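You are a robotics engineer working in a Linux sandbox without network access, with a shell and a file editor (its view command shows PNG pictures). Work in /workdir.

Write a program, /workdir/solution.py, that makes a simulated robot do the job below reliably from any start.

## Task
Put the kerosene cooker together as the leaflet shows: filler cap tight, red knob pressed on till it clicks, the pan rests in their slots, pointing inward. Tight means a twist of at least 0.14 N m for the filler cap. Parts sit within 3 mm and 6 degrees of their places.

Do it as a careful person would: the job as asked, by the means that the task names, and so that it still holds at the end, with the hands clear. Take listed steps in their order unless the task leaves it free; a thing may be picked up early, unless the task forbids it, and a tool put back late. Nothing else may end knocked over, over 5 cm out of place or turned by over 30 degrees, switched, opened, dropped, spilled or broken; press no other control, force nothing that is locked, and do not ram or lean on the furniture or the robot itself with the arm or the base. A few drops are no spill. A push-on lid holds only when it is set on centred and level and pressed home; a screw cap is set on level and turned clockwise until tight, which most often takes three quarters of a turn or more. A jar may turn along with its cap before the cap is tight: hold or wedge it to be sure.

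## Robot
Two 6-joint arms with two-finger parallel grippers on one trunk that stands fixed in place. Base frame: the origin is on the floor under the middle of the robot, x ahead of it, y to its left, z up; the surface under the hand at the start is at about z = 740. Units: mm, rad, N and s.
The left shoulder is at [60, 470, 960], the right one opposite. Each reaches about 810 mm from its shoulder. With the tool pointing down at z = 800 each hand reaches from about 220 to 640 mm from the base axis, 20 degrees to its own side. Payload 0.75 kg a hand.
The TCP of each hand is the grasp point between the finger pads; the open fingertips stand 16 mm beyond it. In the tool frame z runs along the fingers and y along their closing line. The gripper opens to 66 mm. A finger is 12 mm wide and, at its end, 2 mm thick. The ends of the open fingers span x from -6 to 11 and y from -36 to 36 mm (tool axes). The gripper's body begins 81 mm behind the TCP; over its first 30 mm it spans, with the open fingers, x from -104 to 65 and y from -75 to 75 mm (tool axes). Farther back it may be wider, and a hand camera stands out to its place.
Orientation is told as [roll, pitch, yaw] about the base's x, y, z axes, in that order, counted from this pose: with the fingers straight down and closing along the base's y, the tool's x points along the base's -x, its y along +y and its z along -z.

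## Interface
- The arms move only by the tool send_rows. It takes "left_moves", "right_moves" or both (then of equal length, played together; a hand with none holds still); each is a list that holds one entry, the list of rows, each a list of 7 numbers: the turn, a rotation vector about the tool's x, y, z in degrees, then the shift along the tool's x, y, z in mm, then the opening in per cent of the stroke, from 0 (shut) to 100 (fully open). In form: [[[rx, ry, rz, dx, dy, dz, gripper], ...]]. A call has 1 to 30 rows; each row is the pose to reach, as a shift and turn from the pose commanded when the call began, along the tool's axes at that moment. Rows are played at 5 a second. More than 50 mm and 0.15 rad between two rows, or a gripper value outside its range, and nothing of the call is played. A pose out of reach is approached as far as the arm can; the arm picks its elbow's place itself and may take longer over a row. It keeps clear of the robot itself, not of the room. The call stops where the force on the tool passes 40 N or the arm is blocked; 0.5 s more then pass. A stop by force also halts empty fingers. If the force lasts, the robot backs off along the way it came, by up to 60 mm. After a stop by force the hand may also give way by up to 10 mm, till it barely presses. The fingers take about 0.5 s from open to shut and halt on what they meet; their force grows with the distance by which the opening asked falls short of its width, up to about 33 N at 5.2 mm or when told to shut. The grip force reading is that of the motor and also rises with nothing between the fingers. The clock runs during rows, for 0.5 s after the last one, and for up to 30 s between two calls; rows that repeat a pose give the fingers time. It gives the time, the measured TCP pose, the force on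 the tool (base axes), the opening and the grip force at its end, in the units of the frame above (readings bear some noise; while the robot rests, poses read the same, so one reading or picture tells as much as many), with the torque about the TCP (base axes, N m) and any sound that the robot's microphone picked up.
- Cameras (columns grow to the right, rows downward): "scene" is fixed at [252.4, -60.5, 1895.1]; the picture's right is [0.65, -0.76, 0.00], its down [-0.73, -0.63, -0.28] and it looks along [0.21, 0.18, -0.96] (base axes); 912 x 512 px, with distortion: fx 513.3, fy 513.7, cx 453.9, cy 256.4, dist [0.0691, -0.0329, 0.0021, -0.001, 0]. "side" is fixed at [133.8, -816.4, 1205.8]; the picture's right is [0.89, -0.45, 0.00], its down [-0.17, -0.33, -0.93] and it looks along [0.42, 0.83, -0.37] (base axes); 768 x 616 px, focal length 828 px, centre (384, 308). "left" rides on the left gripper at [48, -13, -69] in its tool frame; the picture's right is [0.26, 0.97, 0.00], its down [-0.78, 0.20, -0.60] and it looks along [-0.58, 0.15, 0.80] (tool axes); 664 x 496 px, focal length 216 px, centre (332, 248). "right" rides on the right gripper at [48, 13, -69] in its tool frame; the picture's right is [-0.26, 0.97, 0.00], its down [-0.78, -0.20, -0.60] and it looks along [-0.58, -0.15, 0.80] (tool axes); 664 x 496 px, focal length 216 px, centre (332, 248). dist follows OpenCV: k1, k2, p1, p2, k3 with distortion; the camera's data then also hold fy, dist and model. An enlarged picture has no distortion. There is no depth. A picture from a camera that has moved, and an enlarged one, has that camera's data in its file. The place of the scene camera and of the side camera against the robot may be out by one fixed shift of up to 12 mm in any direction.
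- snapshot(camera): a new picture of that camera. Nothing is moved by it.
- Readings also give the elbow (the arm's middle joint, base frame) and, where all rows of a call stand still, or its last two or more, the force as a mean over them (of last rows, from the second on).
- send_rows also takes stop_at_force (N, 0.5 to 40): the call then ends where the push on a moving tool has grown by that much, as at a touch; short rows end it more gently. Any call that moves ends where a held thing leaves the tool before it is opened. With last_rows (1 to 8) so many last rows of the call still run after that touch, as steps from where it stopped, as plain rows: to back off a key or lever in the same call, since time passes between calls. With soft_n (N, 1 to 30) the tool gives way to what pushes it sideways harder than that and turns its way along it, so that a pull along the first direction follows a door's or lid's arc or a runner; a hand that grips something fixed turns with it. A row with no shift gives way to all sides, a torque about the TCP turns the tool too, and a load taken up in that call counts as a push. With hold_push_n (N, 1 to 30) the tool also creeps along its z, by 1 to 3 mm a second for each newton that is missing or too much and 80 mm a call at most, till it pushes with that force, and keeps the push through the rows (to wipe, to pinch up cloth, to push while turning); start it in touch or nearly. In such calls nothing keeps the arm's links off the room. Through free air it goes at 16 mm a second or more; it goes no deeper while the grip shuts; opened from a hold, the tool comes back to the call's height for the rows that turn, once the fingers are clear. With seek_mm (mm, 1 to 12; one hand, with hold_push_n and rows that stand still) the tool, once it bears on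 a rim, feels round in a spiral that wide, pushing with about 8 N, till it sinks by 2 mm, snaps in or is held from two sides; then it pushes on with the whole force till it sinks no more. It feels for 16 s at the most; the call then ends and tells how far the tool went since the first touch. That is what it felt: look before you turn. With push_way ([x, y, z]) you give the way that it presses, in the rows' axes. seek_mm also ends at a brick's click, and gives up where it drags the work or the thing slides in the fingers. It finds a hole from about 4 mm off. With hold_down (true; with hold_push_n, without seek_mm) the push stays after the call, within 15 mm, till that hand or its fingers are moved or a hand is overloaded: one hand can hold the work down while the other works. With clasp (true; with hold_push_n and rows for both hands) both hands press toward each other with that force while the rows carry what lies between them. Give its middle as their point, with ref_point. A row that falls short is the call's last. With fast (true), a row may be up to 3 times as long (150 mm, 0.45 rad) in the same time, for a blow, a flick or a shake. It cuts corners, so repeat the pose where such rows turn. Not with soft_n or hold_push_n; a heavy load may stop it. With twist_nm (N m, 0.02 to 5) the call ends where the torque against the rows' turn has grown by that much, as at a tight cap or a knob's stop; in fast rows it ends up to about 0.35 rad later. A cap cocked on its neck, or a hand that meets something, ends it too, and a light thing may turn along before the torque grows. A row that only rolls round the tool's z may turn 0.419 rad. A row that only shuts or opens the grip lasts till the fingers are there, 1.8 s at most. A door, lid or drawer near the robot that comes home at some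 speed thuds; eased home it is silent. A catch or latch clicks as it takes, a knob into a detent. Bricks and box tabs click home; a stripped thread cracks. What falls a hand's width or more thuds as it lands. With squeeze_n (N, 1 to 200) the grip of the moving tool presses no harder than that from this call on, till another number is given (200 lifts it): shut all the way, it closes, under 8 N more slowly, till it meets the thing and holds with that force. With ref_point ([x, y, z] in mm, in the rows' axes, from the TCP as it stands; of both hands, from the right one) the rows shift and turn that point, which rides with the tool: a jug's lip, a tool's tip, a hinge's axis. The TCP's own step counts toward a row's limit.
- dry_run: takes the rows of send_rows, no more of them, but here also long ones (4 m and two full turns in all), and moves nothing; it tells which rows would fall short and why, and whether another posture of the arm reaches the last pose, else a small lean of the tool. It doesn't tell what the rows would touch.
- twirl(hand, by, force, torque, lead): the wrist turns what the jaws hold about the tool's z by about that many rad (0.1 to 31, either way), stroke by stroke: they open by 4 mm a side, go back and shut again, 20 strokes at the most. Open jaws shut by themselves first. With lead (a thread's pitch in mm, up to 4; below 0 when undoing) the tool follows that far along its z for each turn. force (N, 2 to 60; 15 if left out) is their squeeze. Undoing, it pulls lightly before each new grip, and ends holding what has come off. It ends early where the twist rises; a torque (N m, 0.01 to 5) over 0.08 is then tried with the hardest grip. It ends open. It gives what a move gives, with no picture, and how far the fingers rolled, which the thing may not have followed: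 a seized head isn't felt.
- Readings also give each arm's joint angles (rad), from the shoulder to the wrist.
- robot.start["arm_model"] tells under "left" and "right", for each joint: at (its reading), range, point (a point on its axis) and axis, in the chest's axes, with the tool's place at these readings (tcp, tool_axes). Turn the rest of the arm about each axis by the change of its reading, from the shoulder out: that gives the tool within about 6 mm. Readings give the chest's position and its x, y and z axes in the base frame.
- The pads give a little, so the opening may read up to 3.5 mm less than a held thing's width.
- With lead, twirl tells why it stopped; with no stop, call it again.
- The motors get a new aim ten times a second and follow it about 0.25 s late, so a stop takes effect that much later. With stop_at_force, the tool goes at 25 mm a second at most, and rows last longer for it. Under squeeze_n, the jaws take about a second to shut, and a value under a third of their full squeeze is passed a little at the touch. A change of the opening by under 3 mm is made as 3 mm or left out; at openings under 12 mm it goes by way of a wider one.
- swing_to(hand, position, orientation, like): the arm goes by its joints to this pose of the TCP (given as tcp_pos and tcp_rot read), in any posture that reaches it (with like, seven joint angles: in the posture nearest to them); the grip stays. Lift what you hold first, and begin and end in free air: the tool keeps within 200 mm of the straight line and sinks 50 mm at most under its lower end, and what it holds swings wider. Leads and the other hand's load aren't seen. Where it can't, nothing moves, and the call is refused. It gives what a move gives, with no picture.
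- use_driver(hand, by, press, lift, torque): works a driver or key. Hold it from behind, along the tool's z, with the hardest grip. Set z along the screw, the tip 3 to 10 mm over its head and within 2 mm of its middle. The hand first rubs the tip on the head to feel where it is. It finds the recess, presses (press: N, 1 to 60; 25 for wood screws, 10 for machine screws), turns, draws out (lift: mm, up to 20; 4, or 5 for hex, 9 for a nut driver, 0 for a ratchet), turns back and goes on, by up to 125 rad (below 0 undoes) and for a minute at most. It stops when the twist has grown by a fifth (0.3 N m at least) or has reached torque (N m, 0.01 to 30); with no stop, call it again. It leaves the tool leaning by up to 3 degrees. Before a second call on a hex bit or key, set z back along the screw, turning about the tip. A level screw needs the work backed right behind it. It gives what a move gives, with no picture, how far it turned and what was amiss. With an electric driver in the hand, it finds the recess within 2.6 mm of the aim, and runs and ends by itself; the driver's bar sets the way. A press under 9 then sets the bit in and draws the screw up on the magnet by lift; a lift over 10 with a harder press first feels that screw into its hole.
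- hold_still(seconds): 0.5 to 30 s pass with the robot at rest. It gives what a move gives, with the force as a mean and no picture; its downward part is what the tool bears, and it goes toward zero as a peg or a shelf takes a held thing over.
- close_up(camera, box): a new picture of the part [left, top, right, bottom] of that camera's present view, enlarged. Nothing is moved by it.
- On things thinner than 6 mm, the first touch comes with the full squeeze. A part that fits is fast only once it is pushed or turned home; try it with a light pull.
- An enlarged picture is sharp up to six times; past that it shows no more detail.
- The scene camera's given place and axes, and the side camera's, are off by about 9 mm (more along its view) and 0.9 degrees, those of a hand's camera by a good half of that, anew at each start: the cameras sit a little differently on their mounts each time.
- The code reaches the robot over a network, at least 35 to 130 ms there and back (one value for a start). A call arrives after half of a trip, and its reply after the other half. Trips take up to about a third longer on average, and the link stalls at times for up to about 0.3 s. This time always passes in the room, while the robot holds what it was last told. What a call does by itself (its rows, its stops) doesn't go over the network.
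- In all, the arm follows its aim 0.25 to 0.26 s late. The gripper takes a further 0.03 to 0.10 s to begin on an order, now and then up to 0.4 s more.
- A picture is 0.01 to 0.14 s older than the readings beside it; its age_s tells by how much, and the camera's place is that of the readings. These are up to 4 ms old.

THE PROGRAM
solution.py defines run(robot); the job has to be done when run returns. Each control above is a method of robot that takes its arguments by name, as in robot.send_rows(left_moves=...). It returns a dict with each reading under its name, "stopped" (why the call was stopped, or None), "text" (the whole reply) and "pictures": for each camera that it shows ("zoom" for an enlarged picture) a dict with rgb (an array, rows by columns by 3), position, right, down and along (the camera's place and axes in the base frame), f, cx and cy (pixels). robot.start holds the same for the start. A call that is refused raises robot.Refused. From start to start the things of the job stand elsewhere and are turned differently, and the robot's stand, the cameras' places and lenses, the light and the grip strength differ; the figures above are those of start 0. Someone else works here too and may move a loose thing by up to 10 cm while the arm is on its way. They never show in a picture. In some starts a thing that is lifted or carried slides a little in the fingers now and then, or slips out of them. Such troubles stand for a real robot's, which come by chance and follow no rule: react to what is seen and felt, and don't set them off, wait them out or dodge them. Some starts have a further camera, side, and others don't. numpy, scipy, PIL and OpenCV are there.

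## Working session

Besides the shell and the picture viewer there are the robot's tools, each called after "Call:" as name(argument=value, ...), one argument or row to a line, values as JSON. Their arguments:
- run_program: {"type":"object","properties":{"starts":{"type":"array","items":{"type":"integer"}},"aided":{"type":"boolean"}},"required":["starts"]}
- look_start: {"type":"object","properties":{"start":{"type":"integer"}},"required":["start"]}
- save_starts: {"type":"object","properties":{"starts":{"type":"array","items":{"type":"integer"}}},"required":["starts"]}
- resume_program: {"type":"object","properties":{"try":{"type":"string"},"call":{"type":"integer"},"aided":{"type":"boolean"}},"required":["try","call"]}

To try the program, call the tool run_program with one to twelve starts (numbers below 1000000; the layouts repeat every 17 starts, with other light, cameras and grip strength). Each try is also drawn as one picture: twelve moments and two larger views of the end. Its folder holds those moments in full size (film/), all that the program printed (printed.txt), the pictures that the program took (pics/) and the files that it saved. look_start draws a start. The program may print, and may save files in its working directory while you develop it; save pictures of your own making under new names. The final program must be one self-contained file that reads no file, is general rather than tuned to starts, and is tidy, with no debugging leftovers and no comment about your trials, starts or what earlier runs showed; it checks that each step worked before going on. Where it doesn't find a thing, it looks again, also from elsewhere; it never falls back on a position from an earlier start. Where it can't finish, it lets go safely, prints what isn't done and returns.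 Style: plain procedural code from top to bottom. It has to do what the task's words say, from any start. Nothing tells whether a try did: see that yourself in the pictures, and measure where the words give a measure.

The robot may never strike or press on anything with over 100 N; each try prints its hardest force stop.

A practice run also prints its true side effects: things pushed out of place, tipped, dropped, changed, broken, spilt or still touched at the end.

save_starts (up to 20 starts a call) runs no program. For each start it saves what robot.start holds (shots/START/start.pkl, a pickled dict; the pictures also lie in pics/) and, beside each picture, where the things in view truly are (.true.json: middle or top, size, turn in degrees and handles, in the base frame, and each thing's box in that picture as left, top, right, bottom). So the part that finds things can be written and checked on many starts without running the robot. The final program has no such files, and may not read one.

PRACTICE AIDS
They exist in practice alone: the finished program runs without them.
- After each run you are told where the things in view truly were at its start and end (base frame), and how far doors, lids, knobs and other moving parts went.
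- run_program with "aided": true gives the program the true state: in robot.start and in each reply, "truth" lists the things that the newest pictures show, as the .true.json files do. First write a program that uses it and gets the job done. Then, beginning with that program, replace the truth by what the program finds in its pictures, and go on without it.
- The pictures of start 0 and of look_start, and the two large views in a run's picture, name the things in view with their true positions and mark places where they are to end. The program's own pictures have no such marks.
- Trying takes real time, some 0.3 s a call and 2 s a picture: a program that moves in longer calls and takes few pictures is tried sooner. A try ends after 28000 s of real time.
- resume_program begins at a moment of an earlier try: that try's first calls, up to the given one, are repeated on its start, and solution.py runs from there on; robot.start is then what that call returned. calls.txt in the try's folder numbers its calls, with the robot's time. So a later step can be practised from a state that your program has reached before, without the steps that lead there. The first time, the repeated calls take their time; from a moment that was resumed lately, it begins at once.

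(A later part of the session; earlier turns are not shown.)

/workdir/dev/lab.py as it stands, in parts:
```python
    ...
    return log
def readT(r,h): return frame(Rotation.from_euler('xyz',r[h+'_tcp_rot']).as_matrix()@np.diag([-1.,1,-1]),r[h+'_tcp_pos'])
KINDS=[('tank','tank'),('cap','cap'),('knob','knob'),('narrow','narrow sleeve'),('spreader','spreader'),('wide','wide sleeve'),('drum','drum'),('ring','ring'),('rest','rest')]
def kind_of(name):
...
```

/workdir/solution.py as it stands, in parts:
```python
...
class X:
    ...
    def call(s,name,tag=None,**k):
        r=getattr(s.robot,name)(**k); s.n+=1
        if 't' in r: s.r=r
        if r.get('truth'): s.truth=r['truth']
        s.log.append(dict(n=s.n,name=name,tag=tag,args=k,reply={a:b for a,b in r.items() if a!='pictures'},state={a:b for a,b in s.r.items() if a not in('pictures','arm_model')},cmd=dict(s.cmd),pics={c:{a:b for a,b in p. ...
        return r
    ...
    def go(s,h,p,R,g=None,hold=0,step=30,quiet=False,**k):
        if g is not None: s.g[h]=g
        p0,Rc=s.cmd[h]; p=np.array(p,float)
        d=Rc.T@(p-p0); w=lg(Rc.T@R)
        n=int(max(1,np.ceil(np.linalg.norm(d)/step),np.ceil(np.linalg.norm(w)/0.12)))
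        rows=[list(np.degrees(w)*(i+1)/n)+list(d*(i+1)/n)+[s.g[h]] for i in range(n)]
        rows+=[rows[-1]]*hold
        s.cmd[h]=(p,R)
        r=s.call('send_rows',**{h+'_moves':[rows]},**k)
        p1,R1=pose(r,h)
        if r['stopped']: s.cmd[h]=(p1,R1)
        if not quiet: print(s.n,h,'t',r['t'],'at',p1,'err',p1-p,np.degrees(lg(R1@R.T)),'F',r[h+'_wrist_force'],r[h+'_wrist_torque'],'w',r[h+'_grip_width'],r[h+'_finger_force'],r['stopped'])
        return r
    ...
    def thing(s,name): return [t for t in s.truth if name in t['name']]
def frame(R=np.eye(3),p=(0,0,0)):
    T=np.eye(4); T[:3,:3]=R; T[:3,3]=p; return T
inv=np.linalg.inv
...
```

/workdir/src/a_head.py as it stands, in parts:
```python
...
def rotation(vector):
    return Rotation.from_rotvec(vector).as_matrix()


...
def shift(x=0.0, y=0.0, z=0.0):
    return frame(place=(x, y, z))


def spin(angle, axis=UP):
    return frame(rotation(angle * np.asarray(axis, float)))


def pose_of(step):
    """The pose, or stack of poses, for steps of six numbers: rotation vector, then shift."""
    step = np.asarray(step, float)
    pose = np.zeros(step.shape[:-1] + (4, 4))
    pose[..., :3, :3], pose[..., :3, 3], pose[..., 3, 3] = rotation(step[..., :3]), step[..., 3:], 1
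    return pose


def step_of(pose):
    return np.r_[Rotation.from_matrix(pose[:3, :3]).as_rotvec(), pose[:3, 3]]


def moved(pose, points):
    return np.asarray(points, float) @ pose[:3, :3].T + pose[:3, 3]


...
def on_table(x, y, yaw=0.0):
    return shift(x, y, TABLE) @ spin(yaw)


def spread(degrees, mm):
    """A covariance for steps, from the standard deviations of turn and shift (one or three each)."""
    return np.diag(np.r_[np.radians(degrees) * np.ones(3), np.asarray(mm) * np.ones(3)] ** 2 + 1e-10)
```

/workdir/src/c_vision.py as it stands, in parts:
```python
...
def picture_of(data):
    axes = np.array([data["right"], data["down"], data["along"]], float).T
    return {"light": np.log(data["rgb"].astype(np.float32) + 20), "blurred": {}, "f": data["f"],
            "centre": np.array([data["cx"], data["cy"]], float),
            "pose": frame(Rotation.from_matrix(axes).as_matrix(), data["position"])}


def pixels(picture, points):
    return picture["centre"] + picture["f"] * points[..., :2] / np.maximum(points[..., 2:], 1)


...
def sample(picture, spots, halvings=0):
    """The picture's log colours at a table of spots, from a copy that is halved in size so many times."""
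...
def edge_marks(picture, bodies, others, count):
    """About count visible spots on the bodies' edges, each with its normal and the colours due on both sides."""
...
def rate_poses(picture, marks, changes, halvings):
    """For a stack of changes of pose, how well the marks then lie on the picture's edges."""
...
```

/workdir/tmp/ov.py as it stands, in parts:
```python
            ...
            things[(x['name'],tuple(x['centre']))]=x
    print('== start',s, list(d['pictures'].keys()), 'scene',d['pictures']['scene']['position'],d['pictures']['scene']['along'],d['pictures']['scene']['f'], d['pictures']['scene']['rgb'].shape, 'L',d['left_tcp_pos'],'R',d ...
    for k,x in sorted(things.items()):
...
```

```bash
cd /workdir/src; cat > d_arm.py <<'E'
# ---------------------------------------------------------------- arms
# Joints: waist, shoulder, elbow, forearm roll, wrist pitch, wrist roll; all zero is the arm stretched along x.

AXES = np.eye(3)[[2, 1, 1, 0, 1, 0]]
FLANGE = spin(np.pi / 2, (0, 1, 0))
LOWEST, HIGHEST = np.array([-2.4, -2.6, 0.47, -1.4, 0.35, -2.85]), np.array([2.4, -0.22, 2.55, 1.4, 2.1, 2.85])
SLACK = np.array([0.005, 0.009, 0.004, 0.002, 0.003, 0.002])
FIXED_ERRORS = np.r_[0.015, 0.03, 0.04, 0.03, 0.04, 0.04, 0.02, 0.04, 0.04, [0.01] * 3, [1.5] * 3, 0.004, 0.004, 0.015, 15, 15, 3]
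LOCAL_ERRORS = np.r_[[0.006] * 3, [1.5] * 3]


class Trouble(Exception):
    """A step did not go as planned."""


def new_arm(start, hand):
    model = start["arm_model"][hand]
    shoulder, elbow, wrist = np.array(model["point"])[[1, 3, 5]]
    arm = {"hand": hand, "shoulder": shoulder + start["chest position"],
           "links": norm([elbow - shoulder, wrist - elbow, model["tcp"] - wrist], axis=1),
           "opening": 66.0, "sag": np.zeros(6), "holds": None,
           "errors": np.zeros(27), "doubt": np.diag(np.r_[FIXED_ERRORS, LOCAL_ERRORS] ** 2), "looked from": np.zeros(6)}
    take_reading(arm, start)
    arm["aim"] = arm["read"]
    arm["mount"], arm["mount doubt"] = inv(picture_of(start["pictures"][hand])["pose"]) @ arm["read"], spread(0.5, 5)
    return arm


def take_reading(arm, reply):
    hand = arm["hand"]
    turn = Rotation.from_euler("xyz", reply[hand + "_tcp_rot"]).as_matrix() @ np.diag([-1, 1, -1])
    arm["read"], arm["width"] = frame(turn, reply[hand + "_tcp_pos"]), reply[hand + "_grip_width"]
    arm["joints"], arm["reply"] = joints_for(arm, arm["read"]), reply


def chain(arm, joints):
    """The frames of the six joints, and last the tool's pose."""
    frames, pose = [], shift(*arm["shoulder"])
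    for turn, length in zip(rotation(AXES * np.reshape(joints, (6, 1))), (0, 0, *arm["links"][:2], 0, 0)):
        pose = pose @ frame(turn, (length, 0, 0))
        frames.append(pose)
    return np.array(frames + [pose @ shift(arm["links"][2]) @ FLANGE])


def joints_for(arm, poses):
    """The joints for a pose or a stack of poses; out of reach the elbow comes out straight."""
    upper, fore, hand = arm["links"]
    x, y, z = np.moveaxis(poses[..., :3, 3] - hand * poses[..., :3, 2] - arm["shoulder"], -1, 0)
    span = np.sqrt(x * x + y * y + z * z)
    elbow = np.arccos(np.clip((span ** 2 - upper ** 2 - fore ** 2) / (2 * upper * fore), -1, 1))
    waist = np.arctan2(y, x)
    shoulder = -np.arcsin(z / span) - np.arctan2(fore * np.sin(elbow), upper + fore * np.cos(elbow))
    forearm = Rotation.from_euler("ZY", np.stack([waist, shoulder + elbow], -1).reshape(-1, 2)).as_matrix()
    rest = forearm.reshape(poses[..., :3, :3].shape).swapaxes(-1, -2) @ poses[..., :3, :3] @ FLANGE[:3, :3].T
    return np.stack([waist, shoulder, elbow, np.arctan2(rest[..., 1, 0], -rest[..., 2, 0]),
                     np.arccos(np.clip(rest[..., 0, 0], -1, 1)), np.arctan2(rest[..., 0, 1], rest[..., 0, 2])], -1)


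def true_joints(arm, poses):
    return joints_for(arm, shift(*-arm["errors"][18:21]) @ poses)


def reachable(arm, poses, spare=0.0):
    joints = true_joints(arm, poses)
    return ((joints > LOWEST + spare) & (joints < HIGHEST - spare)).all(-1)


def error_basis(arm, joints):
    """How the arm's unknown errors move the tool, as a step along the tool's axes.

    They are the joints' zeros, their give under gravity, the tool's mount, the map's place, and a local remainder.
    """
    frames = chain(arm, joints)
    tool = frames[6]
    axes = np.einsum("ijk,ik->ij", frames[:6, :3, :3], AXES)
    by_joint = np.c_[axes, np.cross(axes, tool[:3, 3] - frames[:6, :3, 3])].T
    levers = np.cross(axes, moved(tool, (0, 0, -130)) - frames[:6, :3, 3])[:, 2] / 400
    by_map = np.eye(6)
    by_map[3:, :3] = np.cross(np.eye(3), tool[:3, 3] - (450, 0, TABLE)).T
    to_tool = np.kron(np.eye(2), tool[:3, :3].T)
    return np.c_[to_tool @ np.c_[by_joint, (by_joint * levers)[:, [1, 2, 4]]], np.eye(6), to_tool @ by_map, to_tool]


def kept_errors(arm, joints):
    """The share of each error that carries over from the last look to these joints."""
    apart = norm((joints - arm["looked from"]) * (1, 1, 1, 1, 1, 0.5))
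    return np.r_[np.ones(21), np.full(6, np.exp(-apart))]


def error_at(arm, joints):
    return pose_of(error_basis(arm, joints) @ (arm["errors"] * kept_errors(arm, joints)))


def tool_pose(arm):
    """Where the tool truly is."""
    return arm["read"] @ error_at(arm, arm["joints"])


def reading_for(arm, pose):
    """The joints as they read when the tool truly is at this pose."""
    joints = true_joints(arm, pose)
    for _ in range(3):
        joints = joints_for(arm, pose @ inv(error_at(arm, np.clip(joints, LOWEST - 0.1, HIGHEST + 0.1))))
    return joints


def send(job, arm, aims, **options):
    """Play these aims, with the arm's opening; gives why the robot stopped, or None."""
    hand = arm["hand"]
    for first in range(0, len(aims), 30):
        steps = [step_of(inv(arm["aim"]) @ aim) for aim in aims[first:first + 30]]
        rows = [[*np.degrees(step[:3]), *step[3:], arm["opening"] / 0.66] for step in steps]
        reply = job["robot"].send_rows(**{hand + "_moves": [np.clip(rows, -1e4, [1e4] * 6 + [100]).tolist()]}, **options)
        take_reading(arm, reply)
        stopped = reply["stopped"] or next((key for key in reply if "out of reach" in key), None)
        arm["aim"] = arm["read"] if stopped else aims[first + len(steps) - 1]
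        if stopped:
            return stopped
    return None


def between(first, last, mm, angle=0.1):
    """Poses on the straight way from the first to the last, at most so far apart; the first is left out."""
    step = step_of(inv(first) @ last)
    count = int(max(norm(step[3:]) / mm, norm(step[:3]) / angle)) + 1
    return list(first @ pose_of(np.outer(np.arange(1, count + 1) / count, step)))


def drive(job, arm, course, **options):
    """Take the arm through these joint readings, leading each joint by its sag and by its friction's slack."""
    aims, before = [arm["aim"]], arm["joints"]
    for joints in course:
        reach = norm(chain(arm, joints)[4, :2, 3] - arm["shoulder"][:2])
        lead = arm["sag"] + np.clip((joints - before) / 0.002, -1, 1) * SLACK
        lead += np.array([0, -0.012, -0.012, 0, 0, 0]) * max(reach - 350, 0) / 220
        aims += between(aims[-1], chain(arm, np.maximum(joints + lead, [-4, -4, 0.32, -4, -4, -4]))[6], 45, 0.14)
        before = joints
    stopped = send(job, arm, aims[1:], **options)
    if stopped:
        raise Trouble(f"the {arm['hand']} arm stopped: {stopped}")


def glide(job, arm, goal, mm=20, **options):
    """Move the tool straight to a true pose."""
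    drive(job, arm, [reading_for(arm, pose) for pose in between(tool_pose(arm), goal, mm)], **options)


def miss_of(arm, goal, point):
    """How far a point that rides with the tool is from where the goal puts it (base axes), and the angle that is left."""
    pose = tool_pose(arm)
    return moved(goal, point) - moved(pose, point), norm(step_of(inv(pose) @ goal)[:3])


def settle(job, arm, goal, mm=1.5, point=(0, 0, 0), tries=8):
    """Move to a true pose in free air, and correct till the point is that near sideways."""
    for attempt in range(tries):
        miss, angle = miss_of(arm, goal, point)
        if norm(miss * (1, 1, 0.5)) < mm * (1 + attempt / tries) and angle < 0.012 * (1 + mm):
            break
        glide(job, arm, goal)
        arm["sag"] = np.clip(arm["sag"] + 0.5 * (reading_for(arm, goal) - arm["joints"]), -0.05, 0.05)


def set_opening(job, arm, mm, **options):
    arm["opening"] = float(np.clip(mm, 0, 66))
    return send(job, arm, [arm["aim"]], **options)


E
cat > e_map.py <<'E'
# ---------------------------------------------------------------- the map
# A thing has a name, a kind and a pose. A mounted one has a seat on the tank, a held one a grip in the tool.

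PARTS = ("cap", "knob", "narrow sleeve", "spreader", "wide sleeve", "drum", "ring", "rest 1", "rest 2", "rest 3")
FOOTPRINTS = {"tank": 115, "ring": 94, "drum": 48, "wide sleeve": 29, "narrow sleeve": 20, "spreader": 21, "cap": 17,
              "knob": 11, "rest": 10}
REGION = np.array([(200, -650), (820, -650), (820, 650), (200, 650)])


def new_thing(name):
    return {"name": name, "kind": name.rstrip(" 123"), "pose": None, "seat": None, "grip": None, "doubt": 2.0}


def standing(job, but=()):
    """The things that are on the map and in no hand."""
    return [thing for thing in job["things"].values()
            if thing["pose"] is not None and thing["grip"] is None and not any(thing is other for other in but)]


def with_mounted(job, thing):
    if thing["kind"] != "tank" and thing["seat"] is None:
        return [thing]
    return [other for other in standing(job) if other["kind"] == "tank" or other["seat"] is not None]


def bodies_of(things, view):
    return [(SHAPES[thing["kind"]], view @ thing["pose"]) for thing in things]


def scene_picture(job):
    """The table as the scene camera sees it, put together from close-ups."""
    whole = job["robot"].start["pictures"]["scene"]
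    size, view = np.array(whole["rgb"].shape[1::-1]), picture_of(whole)
    grid = np.stack(np.meshgrid(np.linspace(*REGION[[0, 1], 0], 20), np.linspace(*REGION[[1, 2], 1], 40), TABLE), -1)
    spots = pixels(view, moved(inv(view["pose"]), grid.reshape(-1, 3)))
    low, high = np.maximum(spots.min(0), 0), np.minimum(spots.max(0), size)
    counts = np.ceil((high - low) / (size / 3 - 8)).astype(int)
    canvas = np.zeros((*(3 * (high - low)[::-1]).astype(int), 3), np.uint8)
    centre = 3 * (view["centre"] - low)
    for cell in np.ndindex(*counts):
        corner = np.clip(low + cell * (size / 3 - 8), 0, size - size / 3)
        if ((spots > corner) & (spots < corner + size / 3)).all(1).any():
            tile = job["robot"].close_up(camera="scene", box=[int(v) for v in (*corner, *(corner + size / 3))])["pictures"]["zoom"]
            scale = 3 * view["f"] / tile["f"]
            offset = centre - 0.5 - scale * (np.array([tile["cx"], tile["cy"]]) - 0.5)
            cv2.warpAffine(tile["rgb"], np.c_[np.eye(2) * scale, offset], canvas.shape[1::-1], canvas, cv2.INTER_LINEAR,
                           cv2.BORDER_TRANSPARENT)
    return picture_of(dict(whole, rgb=canvas, f=3 * view["f"], cx=centre[0], cy=centre[1]))


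def busy_places(picture, view, height):
    """Places on the table, 4 mm apart, above which the picture shows something other than the bare top."""
    grid = np.stack(np.meshgrid(np.arange(*REGION[[0, 1], 0], 4.0), np.arange(*REGION[[1, 2], 1], 4.0)), -1)
    light, raised = [sample(picture, pixels(picture, moved(view, np.dstack([grid, np.full(grid.shape[:2], TABLE + z)]))), 2)
                     for z in (0, height)]
    white = np.percentile(light[60:-60, 15:-30].reshape(-1, 3), 70, axis=0)
    _, labels, stats, _ = cv2.connectedComponentsWithStats((norm(light - white, axis=2) < 0.35).astype(np.uint8))
    top = cv2.convexHull(cv2.findNonZero((labels == 1 + stats[1:, 4].argmax()).astype(np.uint8)))
    top = cv2.fillConvexPoly(np.zeros(labels.shape, np.uint8), top, 1)
    busy = cv2.dilate((norm(raised - white, axis=2) > 0.45).astype(np.uint8), np.ones((3, 3)))
    return grid[(top & busy) > 0]


def candidates(picture, view, shape, stances, places, others):
    """The best few poses for a shape, tried at every place in every stance, as they are worth refining."""
    found, cells = [], np.unique(places // 160, axis=0, return_inverse=True)[1].ravel()
    for cell in np.unique(cells):
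        here = places[cells == cell]
        middle = here.mean(0)
        changes = np.tile(np.eye(4), (len(here), 1, 1))
        changes[:, :3, 3] = (here - middle) @ view[:3, :2].T
        for stance in stances:
            marks = edge_marks(picture, [(shape, view @ on_table(*middle) @ stance)], [], 50)
            if len(marks["points"]) > 10:
                rates = rate_poses(picture, marks, changes, 2)
                found += [(rates[i], on_table(*here[i]) @ stance) for i in np.argsort(-rates)[:3]]
    best = []
    for _, pose in sorted(found, key=lambda item: -item[0]):
        if len(best) < 6 and all(norm(step_of(inv(other) @ pose) * (25, 25, 25, 1, 1, 1)) > 15 for other in best):
            best.append(pose)
    return best


def fit_on_table(picture, view, things, others, degrees, mm):
    """Fit things that stand together to the picture, by a shift and turn on the table."""
    pivot = view @ on_table(*things[0]["pose"][:2, 3])
    result = fit(picture, bodies_of(things, view), others, pivot, spread((0, 0, degrees), (mm, mm, 0)))
    return result, inv(view) @ result["change"] @ view


def find(job, picture, view, thing):
    """Search the whole table for a thing, among the places that no other thing takes up; gives whether it was found."""
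    kind, shape = thing["kind"], SHAPES[thing["kind"]]
    group = with_mounted(job, thing) if thing["pose"] is not None else [thing]
    known = standing(job, but=group)
    places = busy_places(picture, view, {"tank": 80, "ring": 0}.get(kind, shape["middle"][2]))
    if kind == "ring":
        places = np.unique((places[:, None] + [(70, 0), (-70, 0)]).reshape(-1, 2) // 4 * 4, axis=0)
    for other in known:
        places = places[norm(places - other["pose"][:2, 3], axis=1) > FOOTPRINTS[other["kind"]] + FOOTPRINTS[kind] - 5]
    turns = {"tank": 1, "ring": 1, "rest": 24}.get(kind, 1)
    stances = [spin(2 * np.pi * i / turns) @ shift(-shape["middle"][0] * (kind == "rest")) for i in range(turns)]
    others, tried = bodies_of(known, view), []
    for pose in candidates(picture, view, shape, stances, places, others)[:2 if kind in ("tank", "ring") else 6]:
        if kind in ("tank", "ring"):
            pose = best_turn(picture, view, shape, pose, others)
        trial = [dict(other, pose=pose @ other["seat"]) if other["seat"] is not None else dict(other, pose=pose) for other in group]
        result, change = fit_on_table(picture, view, trial, others, 6 * (kind in ("tank", "ring", "rest")), 3)
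        tried.append((result["score"], change @ pose))
    print(thing["name"], [round(t[0], 2) for t in tried])  # DEBUG
    score, pose = max(tried, key=lambda item: item[0], default=(0, None))
    if score > 0.45:
        put(job, thing, pose)
    return score > 0.45


def best_turn(picture, view, shape, pose, others):
    """The turn about its own axis at which a shape with a round outline fits best."""
    pose = inv(view) @ fit(picture, [(shape, view @ pose)], others, view @ pose, spread(0, (4, 4, 0)))["change"] @ view @ pose
    turned = [pose @ spin(angle) for angle in np.radians(np.arange(0, 360, 4))]
    rates = [rate_poses(picture, edge_marks(picture, [(shape, view @ each)], [], 300), np.eye(4)[None], 1)[0] for each in turned]
    return turned[int(np.argmax(rates))]


def put(job, thing, pose, doubt=2.0):
    """Enter a thing's pose in the map; what is mounted on the tank goes with it."""
    thing["pose"], thing["doubt"] = pose, doubt
    for other in job["things"].values():
        if thing["kind"] == "tank" and other["seat"] is not None:
            other["pose"] = pose @ other["seat"]


def level_scene_camera(job, picture):
    """Correct the scene camera's height and tilt, so that the tank stands upright on the table."""
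    tank = job["things"]["tank"]
    body = job["scene"] @ tank["pose"]
    result = fit(picture, [(SHAPES["tank"], body)], [], body, spread(1, (3, 3, 10)))
    job["scene"] = result["change"] @ job["scene"]


E
cd /workdir; cat > dev/build.sh <<'E'
#!/bin/bash
# build.sh tail.py : solution.py = src + dev logging + experiment
cd /workdir; cat src/[a-y]_*.py dev/logger.py "$@" > solution.py; python3 -m py_compile solution.py
E
chmod +x dev/build.sh
cat > dev/logger.py <<'E'
import pickle, time
np.set_printoptions(suppress=True,precision=2,linewidth=200)
class Logged:
    def __init__(s,robot): s.robot=robot; s.start=robot.start; s.Refused=robot.Refused; s.log=[]; s.r=robot.start; s.truth=robot.start.get('truth'); s.tag=None; s.n=0
    def __getattr__(s,name):
        def call(**k):
            r=getattr(s.robot,name)(**k); s.n+=1
            if 't' in r: s.r=r
            if r.get('truth'): s.truth=r['truth']
            s.log.append(dict(n=s.n,name=name,tag=s.tag,args=k,reply={a:b for a,b in r.items() if a!='pictures'},state={a:b for a,b in s.r.items() if a not in('pictures','arm_model')},pics={c:{a:b for a,b in p.items() if a!='rgb'} for c,p in r['pictures'].items()}))
            return r
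        return call
    def save(s): pickle.dump(s.log,open('log.pkl','wb'))
E
cat > dev/x1.py <<'E'
def run(robot):
    robot=Logged(robot)
    job={'robot':robot,'arms':{h:new_arm(robot.start,h) for h in HANDS},'things':{n:new_thing(n) for n in ('tank',)+PARTS}}
    for h,s in zip(HANDS,(1,-1)):
        arm=job['arms'][h]; T=tool_pose(arm); glide(job,arm,shift(z=max(0,1060-T[2,3]))@T)
        goal=shift(300,660*s,1070)@spin(0.67*s)@spin(np.pi,(0,1,0)); q0=arm['joints']; q1=reading_for(arm,goal)
        drive(job,arm,np.linspace(q0,q1,14)[1:]); print(h,miss_of(arm,goal,(0,0,0)))
    p=scene_picture(job); cv2.imwrite('mosaic.png',(np.exp(p['light'])-20+.5).astype(np.uint8)[:,:,::-1]); pickle.dump({k:p[k] for k in('f','centre','pose')},open('mosaic.pkl','wb'))
    robot.save()
E
dev/build.sh dev/x1.py
```

```text
(no output)
```

Call:
run_program(
  starts=[0,1,2,3,4,5,6,7,8,9,10,11],
)

```text
start 0: the program ran to its end; ended at 12 s after 12 calls; force stops 0; side effects: none; picture: runs/011_start0/film.png
truly, at the start (base frame, mm): kerosene cooker tank middle [543.0, 134.0, 829.0], turned -13.0 degrees; narrow flame sleeve middle [411.0, -340.0, 777.0], turned -26.0 degrees; flame spreader middle [727.0, -225.0, 752.0], turned -47.0 degrees; wide flame sleeve middle [490.0, -57.0, 775.0], turned -86.0 degrees; heat drum middle [643.0, -96.0, 780.0], turned -105.0 degrees; cooker top ring middle [567.0, 431.0, 749.0], turned 104.0 degrees; pan rest middle [377.0, 454.0, 757.0], turned 131.0 degrees; pan rest middle [330.0, 83.0, 757.0], turned -164.0 degrees; pan rest middle [308.0, 182.0, 757.0], turned -25.0 degrees; filler cap middle [596.0, -240.0, 749.0], turned -21.0 degrees; wick lever knob middle [386.0, -156.0, 751.0], turned -19.0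 degrees
truly, at the end (base frame, mm): kerosene cooker tank middle [543.0, 134.0, 829.0], turned -13.0 degrees; narrow flame sleeve middle [411.0, -340.0, 777.0], turned -26.0 degrees; flame spreader middle [727.0, -225.0, 752.0], turned -47.0 degrees; wide flame sleeve middle [490.0, -57.0, 775.0], turned -86.0 degrees; heat drum middle [643.0, -96.0, 780.0], turned -105.0 degrees; cooker top ring middle [567.0, 431.0, 749.0], turned 104.0 degrees; pan rest middle [377.0, 454.0, 757.0], turned 131.0 degrees; pan rest middle [330.0, 83.0, 757.0], turned -164.0 degrees; pan rest middle [308.0, 182.0, 757.0], turned -25.0 degrees; filler cap middle [596.0, -240.0, 749.0], turned -21.0 degrees; wick lever knob middle [386.0, -156.0, 751.0], turned -19.0 degrees
left (array([ 0. , -2.3,  5.5]), np.float64(0.025757745823056094))
right (array([-0.6,  2.1,  6. ]), np.float64(0.030816428886717095))

start 1: the program ran to its end; ended at 12 s after 13 calls; force stops 0; side effects: none; picture: runs/011_start1/film.png
truly, at the start (base frame, mm): kerosene cooker tank middle [419.0, -10.0, 829.0], turned 180.0 degrees; narrow flame sleeve middle [428.0, -298.0, 777.0], turned 51.0 degrees; flame spreader middle [534.0, -333.0, 752.0], turned -63.0 degrees; wide flame sleeve middle [645.0, -157.0, 775.0], turned 174.0 degrees; heat drum middle [689.0, -344.0, 780.0], turned 98.0 degrees; cooker top ring middle [537.0, 225.0, 749.0], turned -89.0 degrees; pan rest middle [349.0, 207.0, 757.0], turned -50.0 degrees; pan rest middle [433.0, 407.0, 757.0], turned -140.0 degrees; pan rest middle [399.0, 295.0, 757.0], turned 121.0 degrees; filler cap middle [489.0, -214.0, 749.0], turned 28.0 degrees; wick lever knob middle [350.0, -221.0, 751.0], turned -79.0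 degrees
truly, at the end (base frame, mm): kerosene cooker tank middle [419.0, -10.0, 829.0], turned 180.0 degrees; narrow flame sleeve middle [428.0, -298.0, 777.0], turned 51.0 degrees; flame spreader middle [534.0, -333.0, 752.0], turned -63.0 degrees; wide flame sleeve middle [645.0, -157.0, 775.0], turned 174.0 degrees; heat drum middle [689.0, -344.0, 780.0], turned 98.0 degrees; cooker top ring middle [537.0, 225.0, 749.0], turned -89.0 degrees; pan rest middle [349.0, 207.0, 757.0], turned -50.0 degrees; pan rest middle [433.0, 407.0, 757.0], turned -140.0 degrees; pan rest middle [399.0, 295.0, 757.0], turned 121.0 degrees; filler cap middle [489.0, -214.0, 749.0], turned 28.0 degrees; wick lever knob middle [350.0, -221.0, 751.0], turned -79.0 degrees
left (array([0.5, 1.4, 7.7]), np.float64(0.02784453868454374))
right (array([0.1, 1. , 4. ]), np.float64(0.025826455413216015))

start 2: the program ran to its end; ended at 12 s after 13 calls; force stops 0; side effects: none; picture: runs/011_start2/film.png
truly, at the start (base frame, mm): kerosene cooker tank middle [589.0, -80.0, 829.0], turned -99.0 degrees; narrow flame sleeve middle [358.0, -175.0, 777.0], turned -80.0 degrees; flame spreader middle [534.0, -314.0, 752.0], turned -152.0 degrees; wide flame sleeve middle [589.0, -397.0, 775.0], turned -160.0 degrees; heat drum middle [658.0, -515.0, 780.0], turned -156.0 degrees; cooker top ring middle [588.0, 298.0, 749.0], turned 88.0 degrees; pan rest middle [456.0, 108.0, 757.0], turned 138.0 degrees; pan rest middle [376.0, 206.0, 757.0], turned 101.0 degrees; pan rest middle [435.0, 282.0, 757.0], turned 99.0 degrees; filler cap middle [360.0, -277.0, 749.0], turned 148.0 degrees; wick lever knob middle [645.0, -298.0, 751.0], turned 44.0 degrees
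truly, at the end (base frame, mm): kerosene cooker tank middle [589.0, -80.0, 829.0], turned -99.0 degrees; narrow flame sleeve middle [358.0, -175.0, 777.0], turned -80.0 degrees; flame spreader middle [534.0, -314.0, 752.0], turned -152.0 degrees; wide flame sleeve middle [589.0, -397.0, 775.0], turned -160.0 degrees; heat drum middle [658.0, -515.0, 780.0], turned -156.0 degrees; cooker top ring middle [588.0, 298.0, 749.0], turned 88.0 degrees; pan rest middle [456.0, 108.0, 757.0], turned 138.0 degrees; pan rest middle [376.0, 206.0, 757.0], turned 101.0 degrees; pan rest middle [435.0, 282.0, 757.0], turned 99.0 degrees; filler cap middle [360.0, -277.0, 749.0], turned 148.0 degrees; wick lever knob middle [645.0, -298.0, 751.0], turned 44.0 degrees
left (array([ 0.3, -0.5,  6.1]), np.float64(0.031073794747073256))
right (array([-1.4,  1. ,  4. ]), np.float64(0.01989377486591597))

start 3: the program ran to its end; ended at 12 s after 10 calls; force stops 0; side effects: none; picture: runs/011_start3/film.png
truly, at the start (base frame, mm): kerosene cooker tank middle [485.0, -58.0, 829.0], turned -79.0 degrees; narrow flame sleeve middle [354.0, -252.0, 777.0], turned -172.0 degrees; flame spreader middle [371.0, -374.0, 752.0], turned 170.0 degrees; wide flame sleeve middle [475.0, -436.0, 775.0], turned 162.0 degrees; heat drum middle [495.0, -310.0, 780.0], turned 77.0 degrees; cooker top ring middle [595.0, 270.0, 749.0], turned -91.0 degrees; pan rest middle [298.0, 170.0, 757.0], turned -120.0 degrees; pan rest middle [397.0, 246.0, 757.0], turned -91.0 degrees; pan rest middle [469.0, 213.0, 757.0], turned -91.0 degrees; filler cap middle [666.0, -364.0, 749.0], turned -85.0 degrees; wick lever knob middle [657.0, -172.0, 751.0], turned 86.0 degrees
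truly, at the end (base frame, mm): kerosene cooker tank middle [485.0, -58.0, 829.0], turned -79.0 degrees; narrow flame sleeve middle [354.0, -252.0, 777.0], turned -172.0 degrees; flame spreader middle [371.0, -374.0, 752.0], turned 170.0 degrees; wide flame sleeve middle [475.0, -436.0, 775.0], turned 162.0 degrees; heat drum middle [495.0, -310.0, 780.0], turned 77.0 degrees; cooker top ring middle [595.0, 270.0, 749.0], turned -91.0 degrees; pan rest middle [298.0, 170.0, 757.0], turned -120.0 degrees; pan rest middle [397.0, 246.0, 757.0], turned -91.0 degrees; pan rest middle [469.0, 213.0, 757.0], turned -91.0 degrees; filler cap middle [666.0, -364.0, 749.0], turned -85.0 degrees; wick lever knob middle [657.0, -172.0, 751.0], turned 86.0 degrees
left (array([-0.7, -2.1,  5.2]), np.float64(0.027802667920839873))
right (array([-0.9,  1.1,  6.3]), np.float64(0.026589435292282033))

start 4: the program ran to its end; ended at 13 s after 13 calls; force stops 0; side effects: none; picture: runs/011_start4/film.png
truly, at the start (base frame, mm): kerosene cooker tank middle [472.0, 67.0, 829.0], turned -90.0 degrees; narrow flame sleeve middle [349.0, -278.0, 777.0], turned -19.0 degrees; flame spreader middle [454.0, -404.0, 752.0], turned 65.0 degrees; wide flame sleeve middle [391.0, -152.0, 775.0], turned 63.0 degrees; heat drum middle [591.0, -249.0, 780.0], turned -157.0 degrees; cooker top ring middle [557.0, 395.0, 749.0], turned 32.0 degrees; pan rest middle [381.0, 247.0, 757.0], turned 56.0 degrees; pan rest middle [301.0, 215.0, 757.0], turned -117.0 degrees; pan rest middle [376.0, 443.0, 757.0], turned 61.0 degrees; filler cap middle [627.0, -384.0, 749.0], turned 103.0 degrees; wick lever knob middle [295.0, -126.0, 751.0], turned 177.0 degrees
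truly, at the end (base frame, mm): kerosene cooker tank middle [472.0, 67.0, 829.0], turned -90.0 degrees; narrow flame sleeve middle [349.0, -278.0, 777.0], turned -19.0 degrees; flame spreader middle [454.0, -404.0, 752.0], turned 65.0 degrees; wide flame sleeve middle [391.0, -152.0, 775.0], turned 63.0 degrees; heat drum middle [591.0, -249.0, 780.0], turned -157.0 degrees; cooker top ring middle [557.0, 395.0, 749.0], turned 32.0 degrees; pan rest middle [381.0, 247.0, 757.0], turned 56.0 degrees; pan rest middle [301.0, 215.0, 757.0], turned -117.0 degrees; pan rest middle [376.0, 443.0, 757.0], turned 61.0 degrees; filler cap middle [627.0, -384.0, 749.0], turned 103.0 degrees; wick lever knob middle [295.0, -126.0, 751.0], turned 177.0 degrees
left (array([ 1.6, -0.3,  6.3]), np.float64(0.025168539527699717))
right (array([1.2, 1. , 6. ]), np.float64(0.026445647087596447))

start 5: the program ran to its end; ended at 12 s after 8 calls; force stops 0; side effects: none; picture: runs/011_start5/film.png
truly, at the start (base frame, mm): kerosene cooker tank middle [546.0, 23.0, 829.0], turned -85.0 degrees; narrow flame sleeve middle [389.0, -278.0, 777.0], turned -77.0 degrees; flame spreader middle [581.0, -359.0, 752.0], turned -12.0 degrees; wide flame sleeve middle [326.0, 4.0, 775.0], turned 166.0 degrees; heat drum middle [628.0, -191.0, 780.0], turned 3.0 degrees; cooker top ring middle [508.0, 410.0, 749.0], turned -113.0 degrees; pan rest middle [588.0, 229.0, 757.0], turned 153.0 degrees; pan rest middle [318.0, 175.0, 757.0], turned 118.0 degrees; pan rest middle [344.0, 380.0, 757.0], turned -52.0 degrees; filler cap middle [370.0, -195.0, 749.0], turned -148.0 degrees; wick lever knob middle [564.0, -298.0, 751.0], turned 23.0 degrees
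truly, at the end (base frame, mm): kerosene cooker tank middle [546.0, 23.0, 829.0], turned -85.0 degrees; narrow flame sleeve middle [389.0, -278.0, 777.0], turned -77.0 degrees; flame spreader middle [581.0, -359.0, 752.0], turned -12.0 degrees; wide flame sleeve middle [326.0, 4.0, 775.0], turned 166.0 degrees; heat drum middle [628.0, -191.0, 780.0], turned 3.0 degrees; cooker top ring middle [508.0, 410.0, 749.0], turned -113.0 degrees; pan rest middle [588.0, 229.0, 757.0], turned 153.0 degrees; pan rest middle [318.0, 175.0, 757.0], turned 118.0 degrees; pan rest middle [344.0, 380.0, 757.0], turned -52.0 degrees; filler cap middle [370.0, -195.0, 749.0], turned -148.0 degrees; wick lever knob middle [564.0, -298.0, 751.0], turned 23.0 degrees
left (array([ 0.7, -1.3,  4.8]), np.float64(0.027355799127875988))
right (array([1.9, 0.4, 5.4]), np.float64(0.027320900203976265))

start 6: the program ran to its end; ended at 12 s after 12 calls; force stops 0; side effects: none; picture: runs/011_start6/film.png
truly, at the start (base frame, mm): kerosene cooker tank middle [421.0, -82.0, 829.0], turned 88.0 degrees; narrow flame sleeve middle [709.0, -133.0, 777.0], turned 76.0 degrees; flame spreader middle [624.0, -251.0, 752.0], turned 89.0 degrees; wide flame sleeve middle [566.0, -498.0, 775.0], turned 82.0 degrees; heat drum middle [505.0, -327.0, 780.0], turned 5.0 degrees; cooker top ring middle [534.0, 265.0, 749.0], turned -39.0 degrees; pan rest middle [315.0, 196.0, 757.0], turned 71.0 degrees; pan rest middle [382.0, 93.0, 757.0], turned 147.0 degrees; pan rest middle [354.0, 416.0, 757.0], turned 13.0 degrees; filler cap middle [339.0, -321.0, 749.0], turned -173.0 degrees; wick lever knob middle [613.0, -330.0, 751.0], turned 39.0 degrees
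truly, at the end (base frame, mm): kerosene cooker tank middle [421.0, -82.0, 829.0], turned 88.0 degrees; narrow flame sleeve middle [709.0, -133.0, 777.0], turned 76.0 degrees; flame spreader middle [624.0, -251.0, 752.0], turned 89.0 degrees; wide flame sleeve middle [566.0, -498.0, 775.0], turned 82.0 degrees; heat drum middle [505.0, -327.0, 780.0], turned 5.0 degrees; cooker top ring middle [534.0, 265.0, 749.0], turned -39.0 degrees; pan rest middle [315.0, 196.0, 757.0], turned 71.0 degrees; pan rest middle [382.0, 93.0, 757.0], turned 147.0 degrees; pan rest middle [354.0, 416.0, 757.0], turned 13.0 degrees; filler cap middle [339.0, -321.0, 749.0], turned -173.0 degrees; wick lever knob middle [613.0, -330.0, 751.0], turned 39.0 degrees
left (array([ 1.7, -1.6,  6.6]), np.float64(0.028734813691233877))
right (array([-2.6,  0.7,  1.8]), np.float64(0.019831868696525826))

start 7: the program ran to its end; ended at 12 s after 13 calls; force stops 0; side effects: none; picture: runs/011_start7/film.png
truly, at the start (base frame, mm): kerosene cooker tank middle [486.0, -67.0, 829.0], turned -89.0 degrees; narrow flame sleeve middle [759.0, -264.0, 777.0], turned -142.0 degrees; flame spreader middle [648.0, -388.0, 752.0], turned 80.0 degrees; wide flame sleeve middle [420.0, -257.0, 775.0], turned -107.0 degrees; heat drum middle [497.0, -454.0, 780.0], turned -26.0 degrees; cooker top ring middle [569.0, 235.0, 749.0], turned -22.0 degrees; pan rest middle [419.0, 157.0, 757.0], turned -94.0 degrees; pan rest middle [339.0, 132.0, 757.0], turned -46.0 degrees; pan rest middle [362.0, 371.0, 757.0], turned 140.0 degrees; filler cap middle [515.0, -241.0, 749.0], turned -10.0 degrees; wick lever knob middle [295.0, -202.0, 751.0], turned -179.0 degrees
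truly, at the end (base frame, mm): kerosene cooker tank middle [486.0, -67.0, 829.0], turned -89.0 degrees; narrow flame sleeve middle [759.0, -264.0, 777.0], turned -142.0 degrees; flame spreader middle [648.0, -388.0, 752.0], turned 80.0 degrees; wide flame sleeve middle [420.0, -257.0, 775.0], turned -107.0 degrees; heat drum middle [497.0, -454.0, 780.0], turned -26.0 degrees; cooker top ring middle [569.0, 235.0, 749.0], turned -22.0 degrees; pan rest middle [419.0, 157.0, 757.0], turned -94.0 degrees; pan rest middle [339.0, 132.0, 757.0], turned -46.0 degrees; pan rest middle [362.0, 371.0, 757.0], turned 140.0 degrees; filler cap middle [515.0, -241.0, 749.0], turned -10.0 degrees; wick lever knob middle [295.0, -202.0, 751.0], turned -179.0 degrees
left (array([ 0.1, -1.4,  6.3]), np.float64(0.0339407181931845))
right (array([ 1.5, -1.3,  4.9]), np.float64(0.025992736364828066))

start 8: the program ran to its end; ended at 13 s after 12 calls; force stops 0; side effects: none; picture: runs/011_start8/film.png
truly, at the start (base frame, mm): kerosene cooker tank middle [465.0, -121.0, 829.0], turned -179.0 degrees; narrow flame sleeve middle [431.0, -350.0, 777.0], turned 142.0 degrees; flame spreader middle [562.0, -330.0, 752.0], turned 164.0 degrees; wide flame sleeve middle [681.0, -224.0, 775.0], turned 161.0 degrees; heat drum middle [557.0, -511.0, 780.0], turned -104.0 degrees; cooker top ring middle [577.0, 213.0, 749.0], turned 125.0 degrees; pan rest middle [349.0, 72.0, 757.0], turned 116.0 degrees; pan rest middle [335.0, 214.0, 757.0], turned 127.0 degrees; pan rest middle [318.0, 325.0, 757.0], turned -18.0 degrees; filler cap middle [413.0, -490.0, 749.0], turned -109.0 degrees; wick lever knob middle [363.0, -431.0, 751.0], turned 69.0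 degrees
truly, at the end (base frame, mm): kerosene cooker tank middle [465.0, -121.0, 829.0], turned -179.0 degrees; narrow flame sleeve middle [431.0, -350.0, 777.0], turned 142.0 degrees; flame spreader middle [562.0, -330.0, 752.0], turned 164.0 degrees; wide flame sleeve middle [681.0, -224.0, 775.0], turned 161.0 degrees; heat drum middle [557.0, -511.0, 780.0], turned -104.0 degrees; cooker top ring middle [577.0, 213.0, 749.0], turned 125.0 degrees; pan rest middle [349.0, 72.0, 757.0], turned 116.0 degrees; pan rest middle [335.0, 214.0, 757.0], turned 127.0 degrees; pan rest middle [318.0, 325.0, 757.0], turned -18.0 degrees; filler cap middle [413.0, -490.0, 749.0], turned -109.0 degrees; wick lever knob middle [363.0, -431.0, 751.0], turned 69.0 degrees
left (array([ 1.6, -2.2,  6.9]), np.float64(0.032324587046486074))
right (array([-1. , -0.3,  2.8]), np.float64(0.019068117782017415))

start 9: the program ran to its end; ended at 13 s after 14 calls; force stops 0; side effects: none; picture: runs/011_start9/film.png
truly, at the start (base frame, mm): kerosene cooker tank middle [498.0, 18.0, 829.0], turned 180.0 degrees; narrow flame sleeve middle [451.0, -384.0, 777.0], turned 65.0 degrees; flame spreader middle [283.0, -325.0, 752.0], turned 25.0 degrees; wide flame sleeve middle [552.0, -369.0, 775.0], turned -12.0 degrees; heat drum middle [441.0, -233.0, 780.0], turned -52.0 degrees; cooker top ring middle [487.0, 333.0, 749.0], turned -120.0 degrees; pan rest middle [281.0, 302.0, 757.0], turned -23.0 degrees; pan rest middle [318.0, -92.0, 757.0], turned -82.0 degrees; pan rest middle [283.0, 183.0, 757.0], turned 155.0 degrees; filler cap middle [341.0, -232.0, 749.0], turned -176.0 degrees; wick lever knob middle [374.0, -365.0, 751.0], turned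 -138.0 degrees
truly, at the end (base frame, mm): kerosene cooker tank middle [498.0, 18.0, 829.0], turned 180.0 degrees; narrow flame sleeve middle [451.0, -384.0, 777.0], turned 65.0 degrees; flame spreader middle [283.0, -325.0, 752.0], turned 25.0 degrees; wide flame sleeve middle [552.0, -369.0, 775.0], turned -12.0 degrees; heat drum middle [441.0, -233.0, 780.0], turned -52.0 degrees; cooker top ring middle [487.0, 333.0, 749.0], turned -120.0 degrees; pan rest middle [281.0, 302.0, 757.0], turned -23.0 degrees; pan rest middle [318.0, -92.0, 757.0], turned -82.0 degrees; pan rest middle [283.0, 183.0, 757.0], turned 155.0 degrees; filler cap middle [341.0, -232.0, 749.0], turned -176.0 degrees; wick lever knob middle [374.0, -365.0, 751.0], turned -138.0 degrees
left (array([0.6, 0. , 7.9]), np.float64(0.03220216861199243))
right (array([ 0.4, -0.8,  3.4]), np.float64(0.021290331537785166))

start 10: the program ran to its end; ended at 12 s after 14 calls; force stops 0; side effects: none; picture: runs/011_start10/film.png
truly, at the start (base frame, mm): kerosene cooker tank middle [549.0, -51.0, 829.0], turned 6.0 degrees; narrow flame sleeve middle [363.0, -176.0, 777.0], turned -68.0 degrees; flame spreader middle [320.0, -256.0, 752.0], turned 38.0 degrees; wide flame sleeve middle [671.0, -297.0, 775.0], turned 20.0 degrees; heat drum middle [548.0, -284.0, 780.0], turned 59.0 degrees; cooker top ring middle [586.0, 287.0, 749.0], turned -86.0 degrees; pan rest middle [386.0, 299.0, 757.0], turned -55.0 degrees; pan rest middle [306.0, 179.0, 757.0], turned -129.0 degrees; pan rest middle [364.0, 369.0, 757.0], turned 155.0 degrees; filler cap middle [448.0, -298.0, 749.0], turned 8.0 degrees; wick lever knob middle [346.0, -394.0, 751.0], turned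 7.0 degrees
truly, at the end (base frame, mm): kerosene cooker tank middle [549.0, -51.0, 829.0], turned 6.0 degrees; narrow flame sleeve middle [363.0, -176.0, 777.0], turned -68.0 degrees; flame spreader middle [320.0, -256.0, 752.0], turned 38.0 degrees; wide flame sleeve middle [671.0, -297.0, 775.0], turned 20.0 degrees; heat drum middle [548.0, -284.0, 780.0], turned 59.0 degrees; cooker top ring middle [586.0, 287.0, 749.0], turned -86.0 degrees; pan rest middle [386.0, 299.0, 757.0], turned -55.0 degrees; pan rest middle [306.0, 179.0, 757.0], turned -129.0 degrees; pan rest middle [364.0, 369.0, 757.0], turned 155.0 degrees; filler cap middle [448.0, -298.0, 749.0], turned 8.0 degrees; wick lever knob middle [346.0, -394.0, 751.0], turned 7.0 degrees
left (array([ 0.7, -1.7,  6. ]), np.float64(0.029307097750767216))
right (array([0.8, 0.5, 6.2]), np.float64(0.025329441063659273))

start 11: the program ran to its end; ended at 12 s after 13 calls; force stops 0; side effects: none; picture: runs/011_start11/film.png
truly, at the start (base frame, mm): kerosene cooker tank middle [437.0, -16.0, 829.0], turned -90.0 degrees; narrow flame sleeve middle [555.0, -491.0, 777.0], turned -27.0 degrees; flame spreader middle [361.0, -246.0, 752.0], turned 126.0 degrees; wide flame sleeve middle [452.0, -308.0, 775.0], turned -176.0 degrees; heat drum middle [669.0, -270.0, 780.0], turned 174.0 degrees; cooker top ring middle [565.0, 311.0, 749.0], turned 70.0 degrees; pan rest middle [404.0, 273.0, 757.0], turned -57.0 degrees; pan rest middle [617.0, -16.0, 757.0], turned 50.0 degrees; pan rest middle [319.0, 250.0, 757.0], turned 15.0 degrees; filler cap middle [579.0, -338.0, 749.0], turned -170.0 degrees; wick lever knob middle [522.0, -274.0, 751.0], turned -99.0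 degrees
truly, at the end (base frame, mm): kerosene cooker tank middle [437.0, -16.0, 829.0], turned -90.0 degrees; narrow flame sleeve middle [555.0, -491.0, 777.0], turned -27.0 degrees; flame spreader middle [361.0, -246.0, 752.0], turned 126.0 degrees; wide flame sleeve middle [452.0, -308.0, 775.0], turned -176.0 degrees; heat drum middle [669.0, -270.0, 780.0], turned 174.0 degrees; cooker top ring middle [565.0, 311.0, 749.0], turned 70.0 degrees; pan rest middle [404.0, 273.0, 757.0], turned -57.0 degrees; pan rest middle [617.0, -16.0, 757.0], turned 50.0 degrees; pan rest middle [319.0, 250.0, 757.0], turned 15.0 degrees; filler cap middle [579.0, -338.0, 749.0], turned -170.0 degrees; wick lever knob middle [522.0, -274.0, 751.0], turned -99.0 degrees
left (array([-1.3,  1.1,  7.5]), np.float64(0.02752084097397395))
right (array([-1.9, -0.2,  8.1]), np.float64(0.023959494171818096))
```

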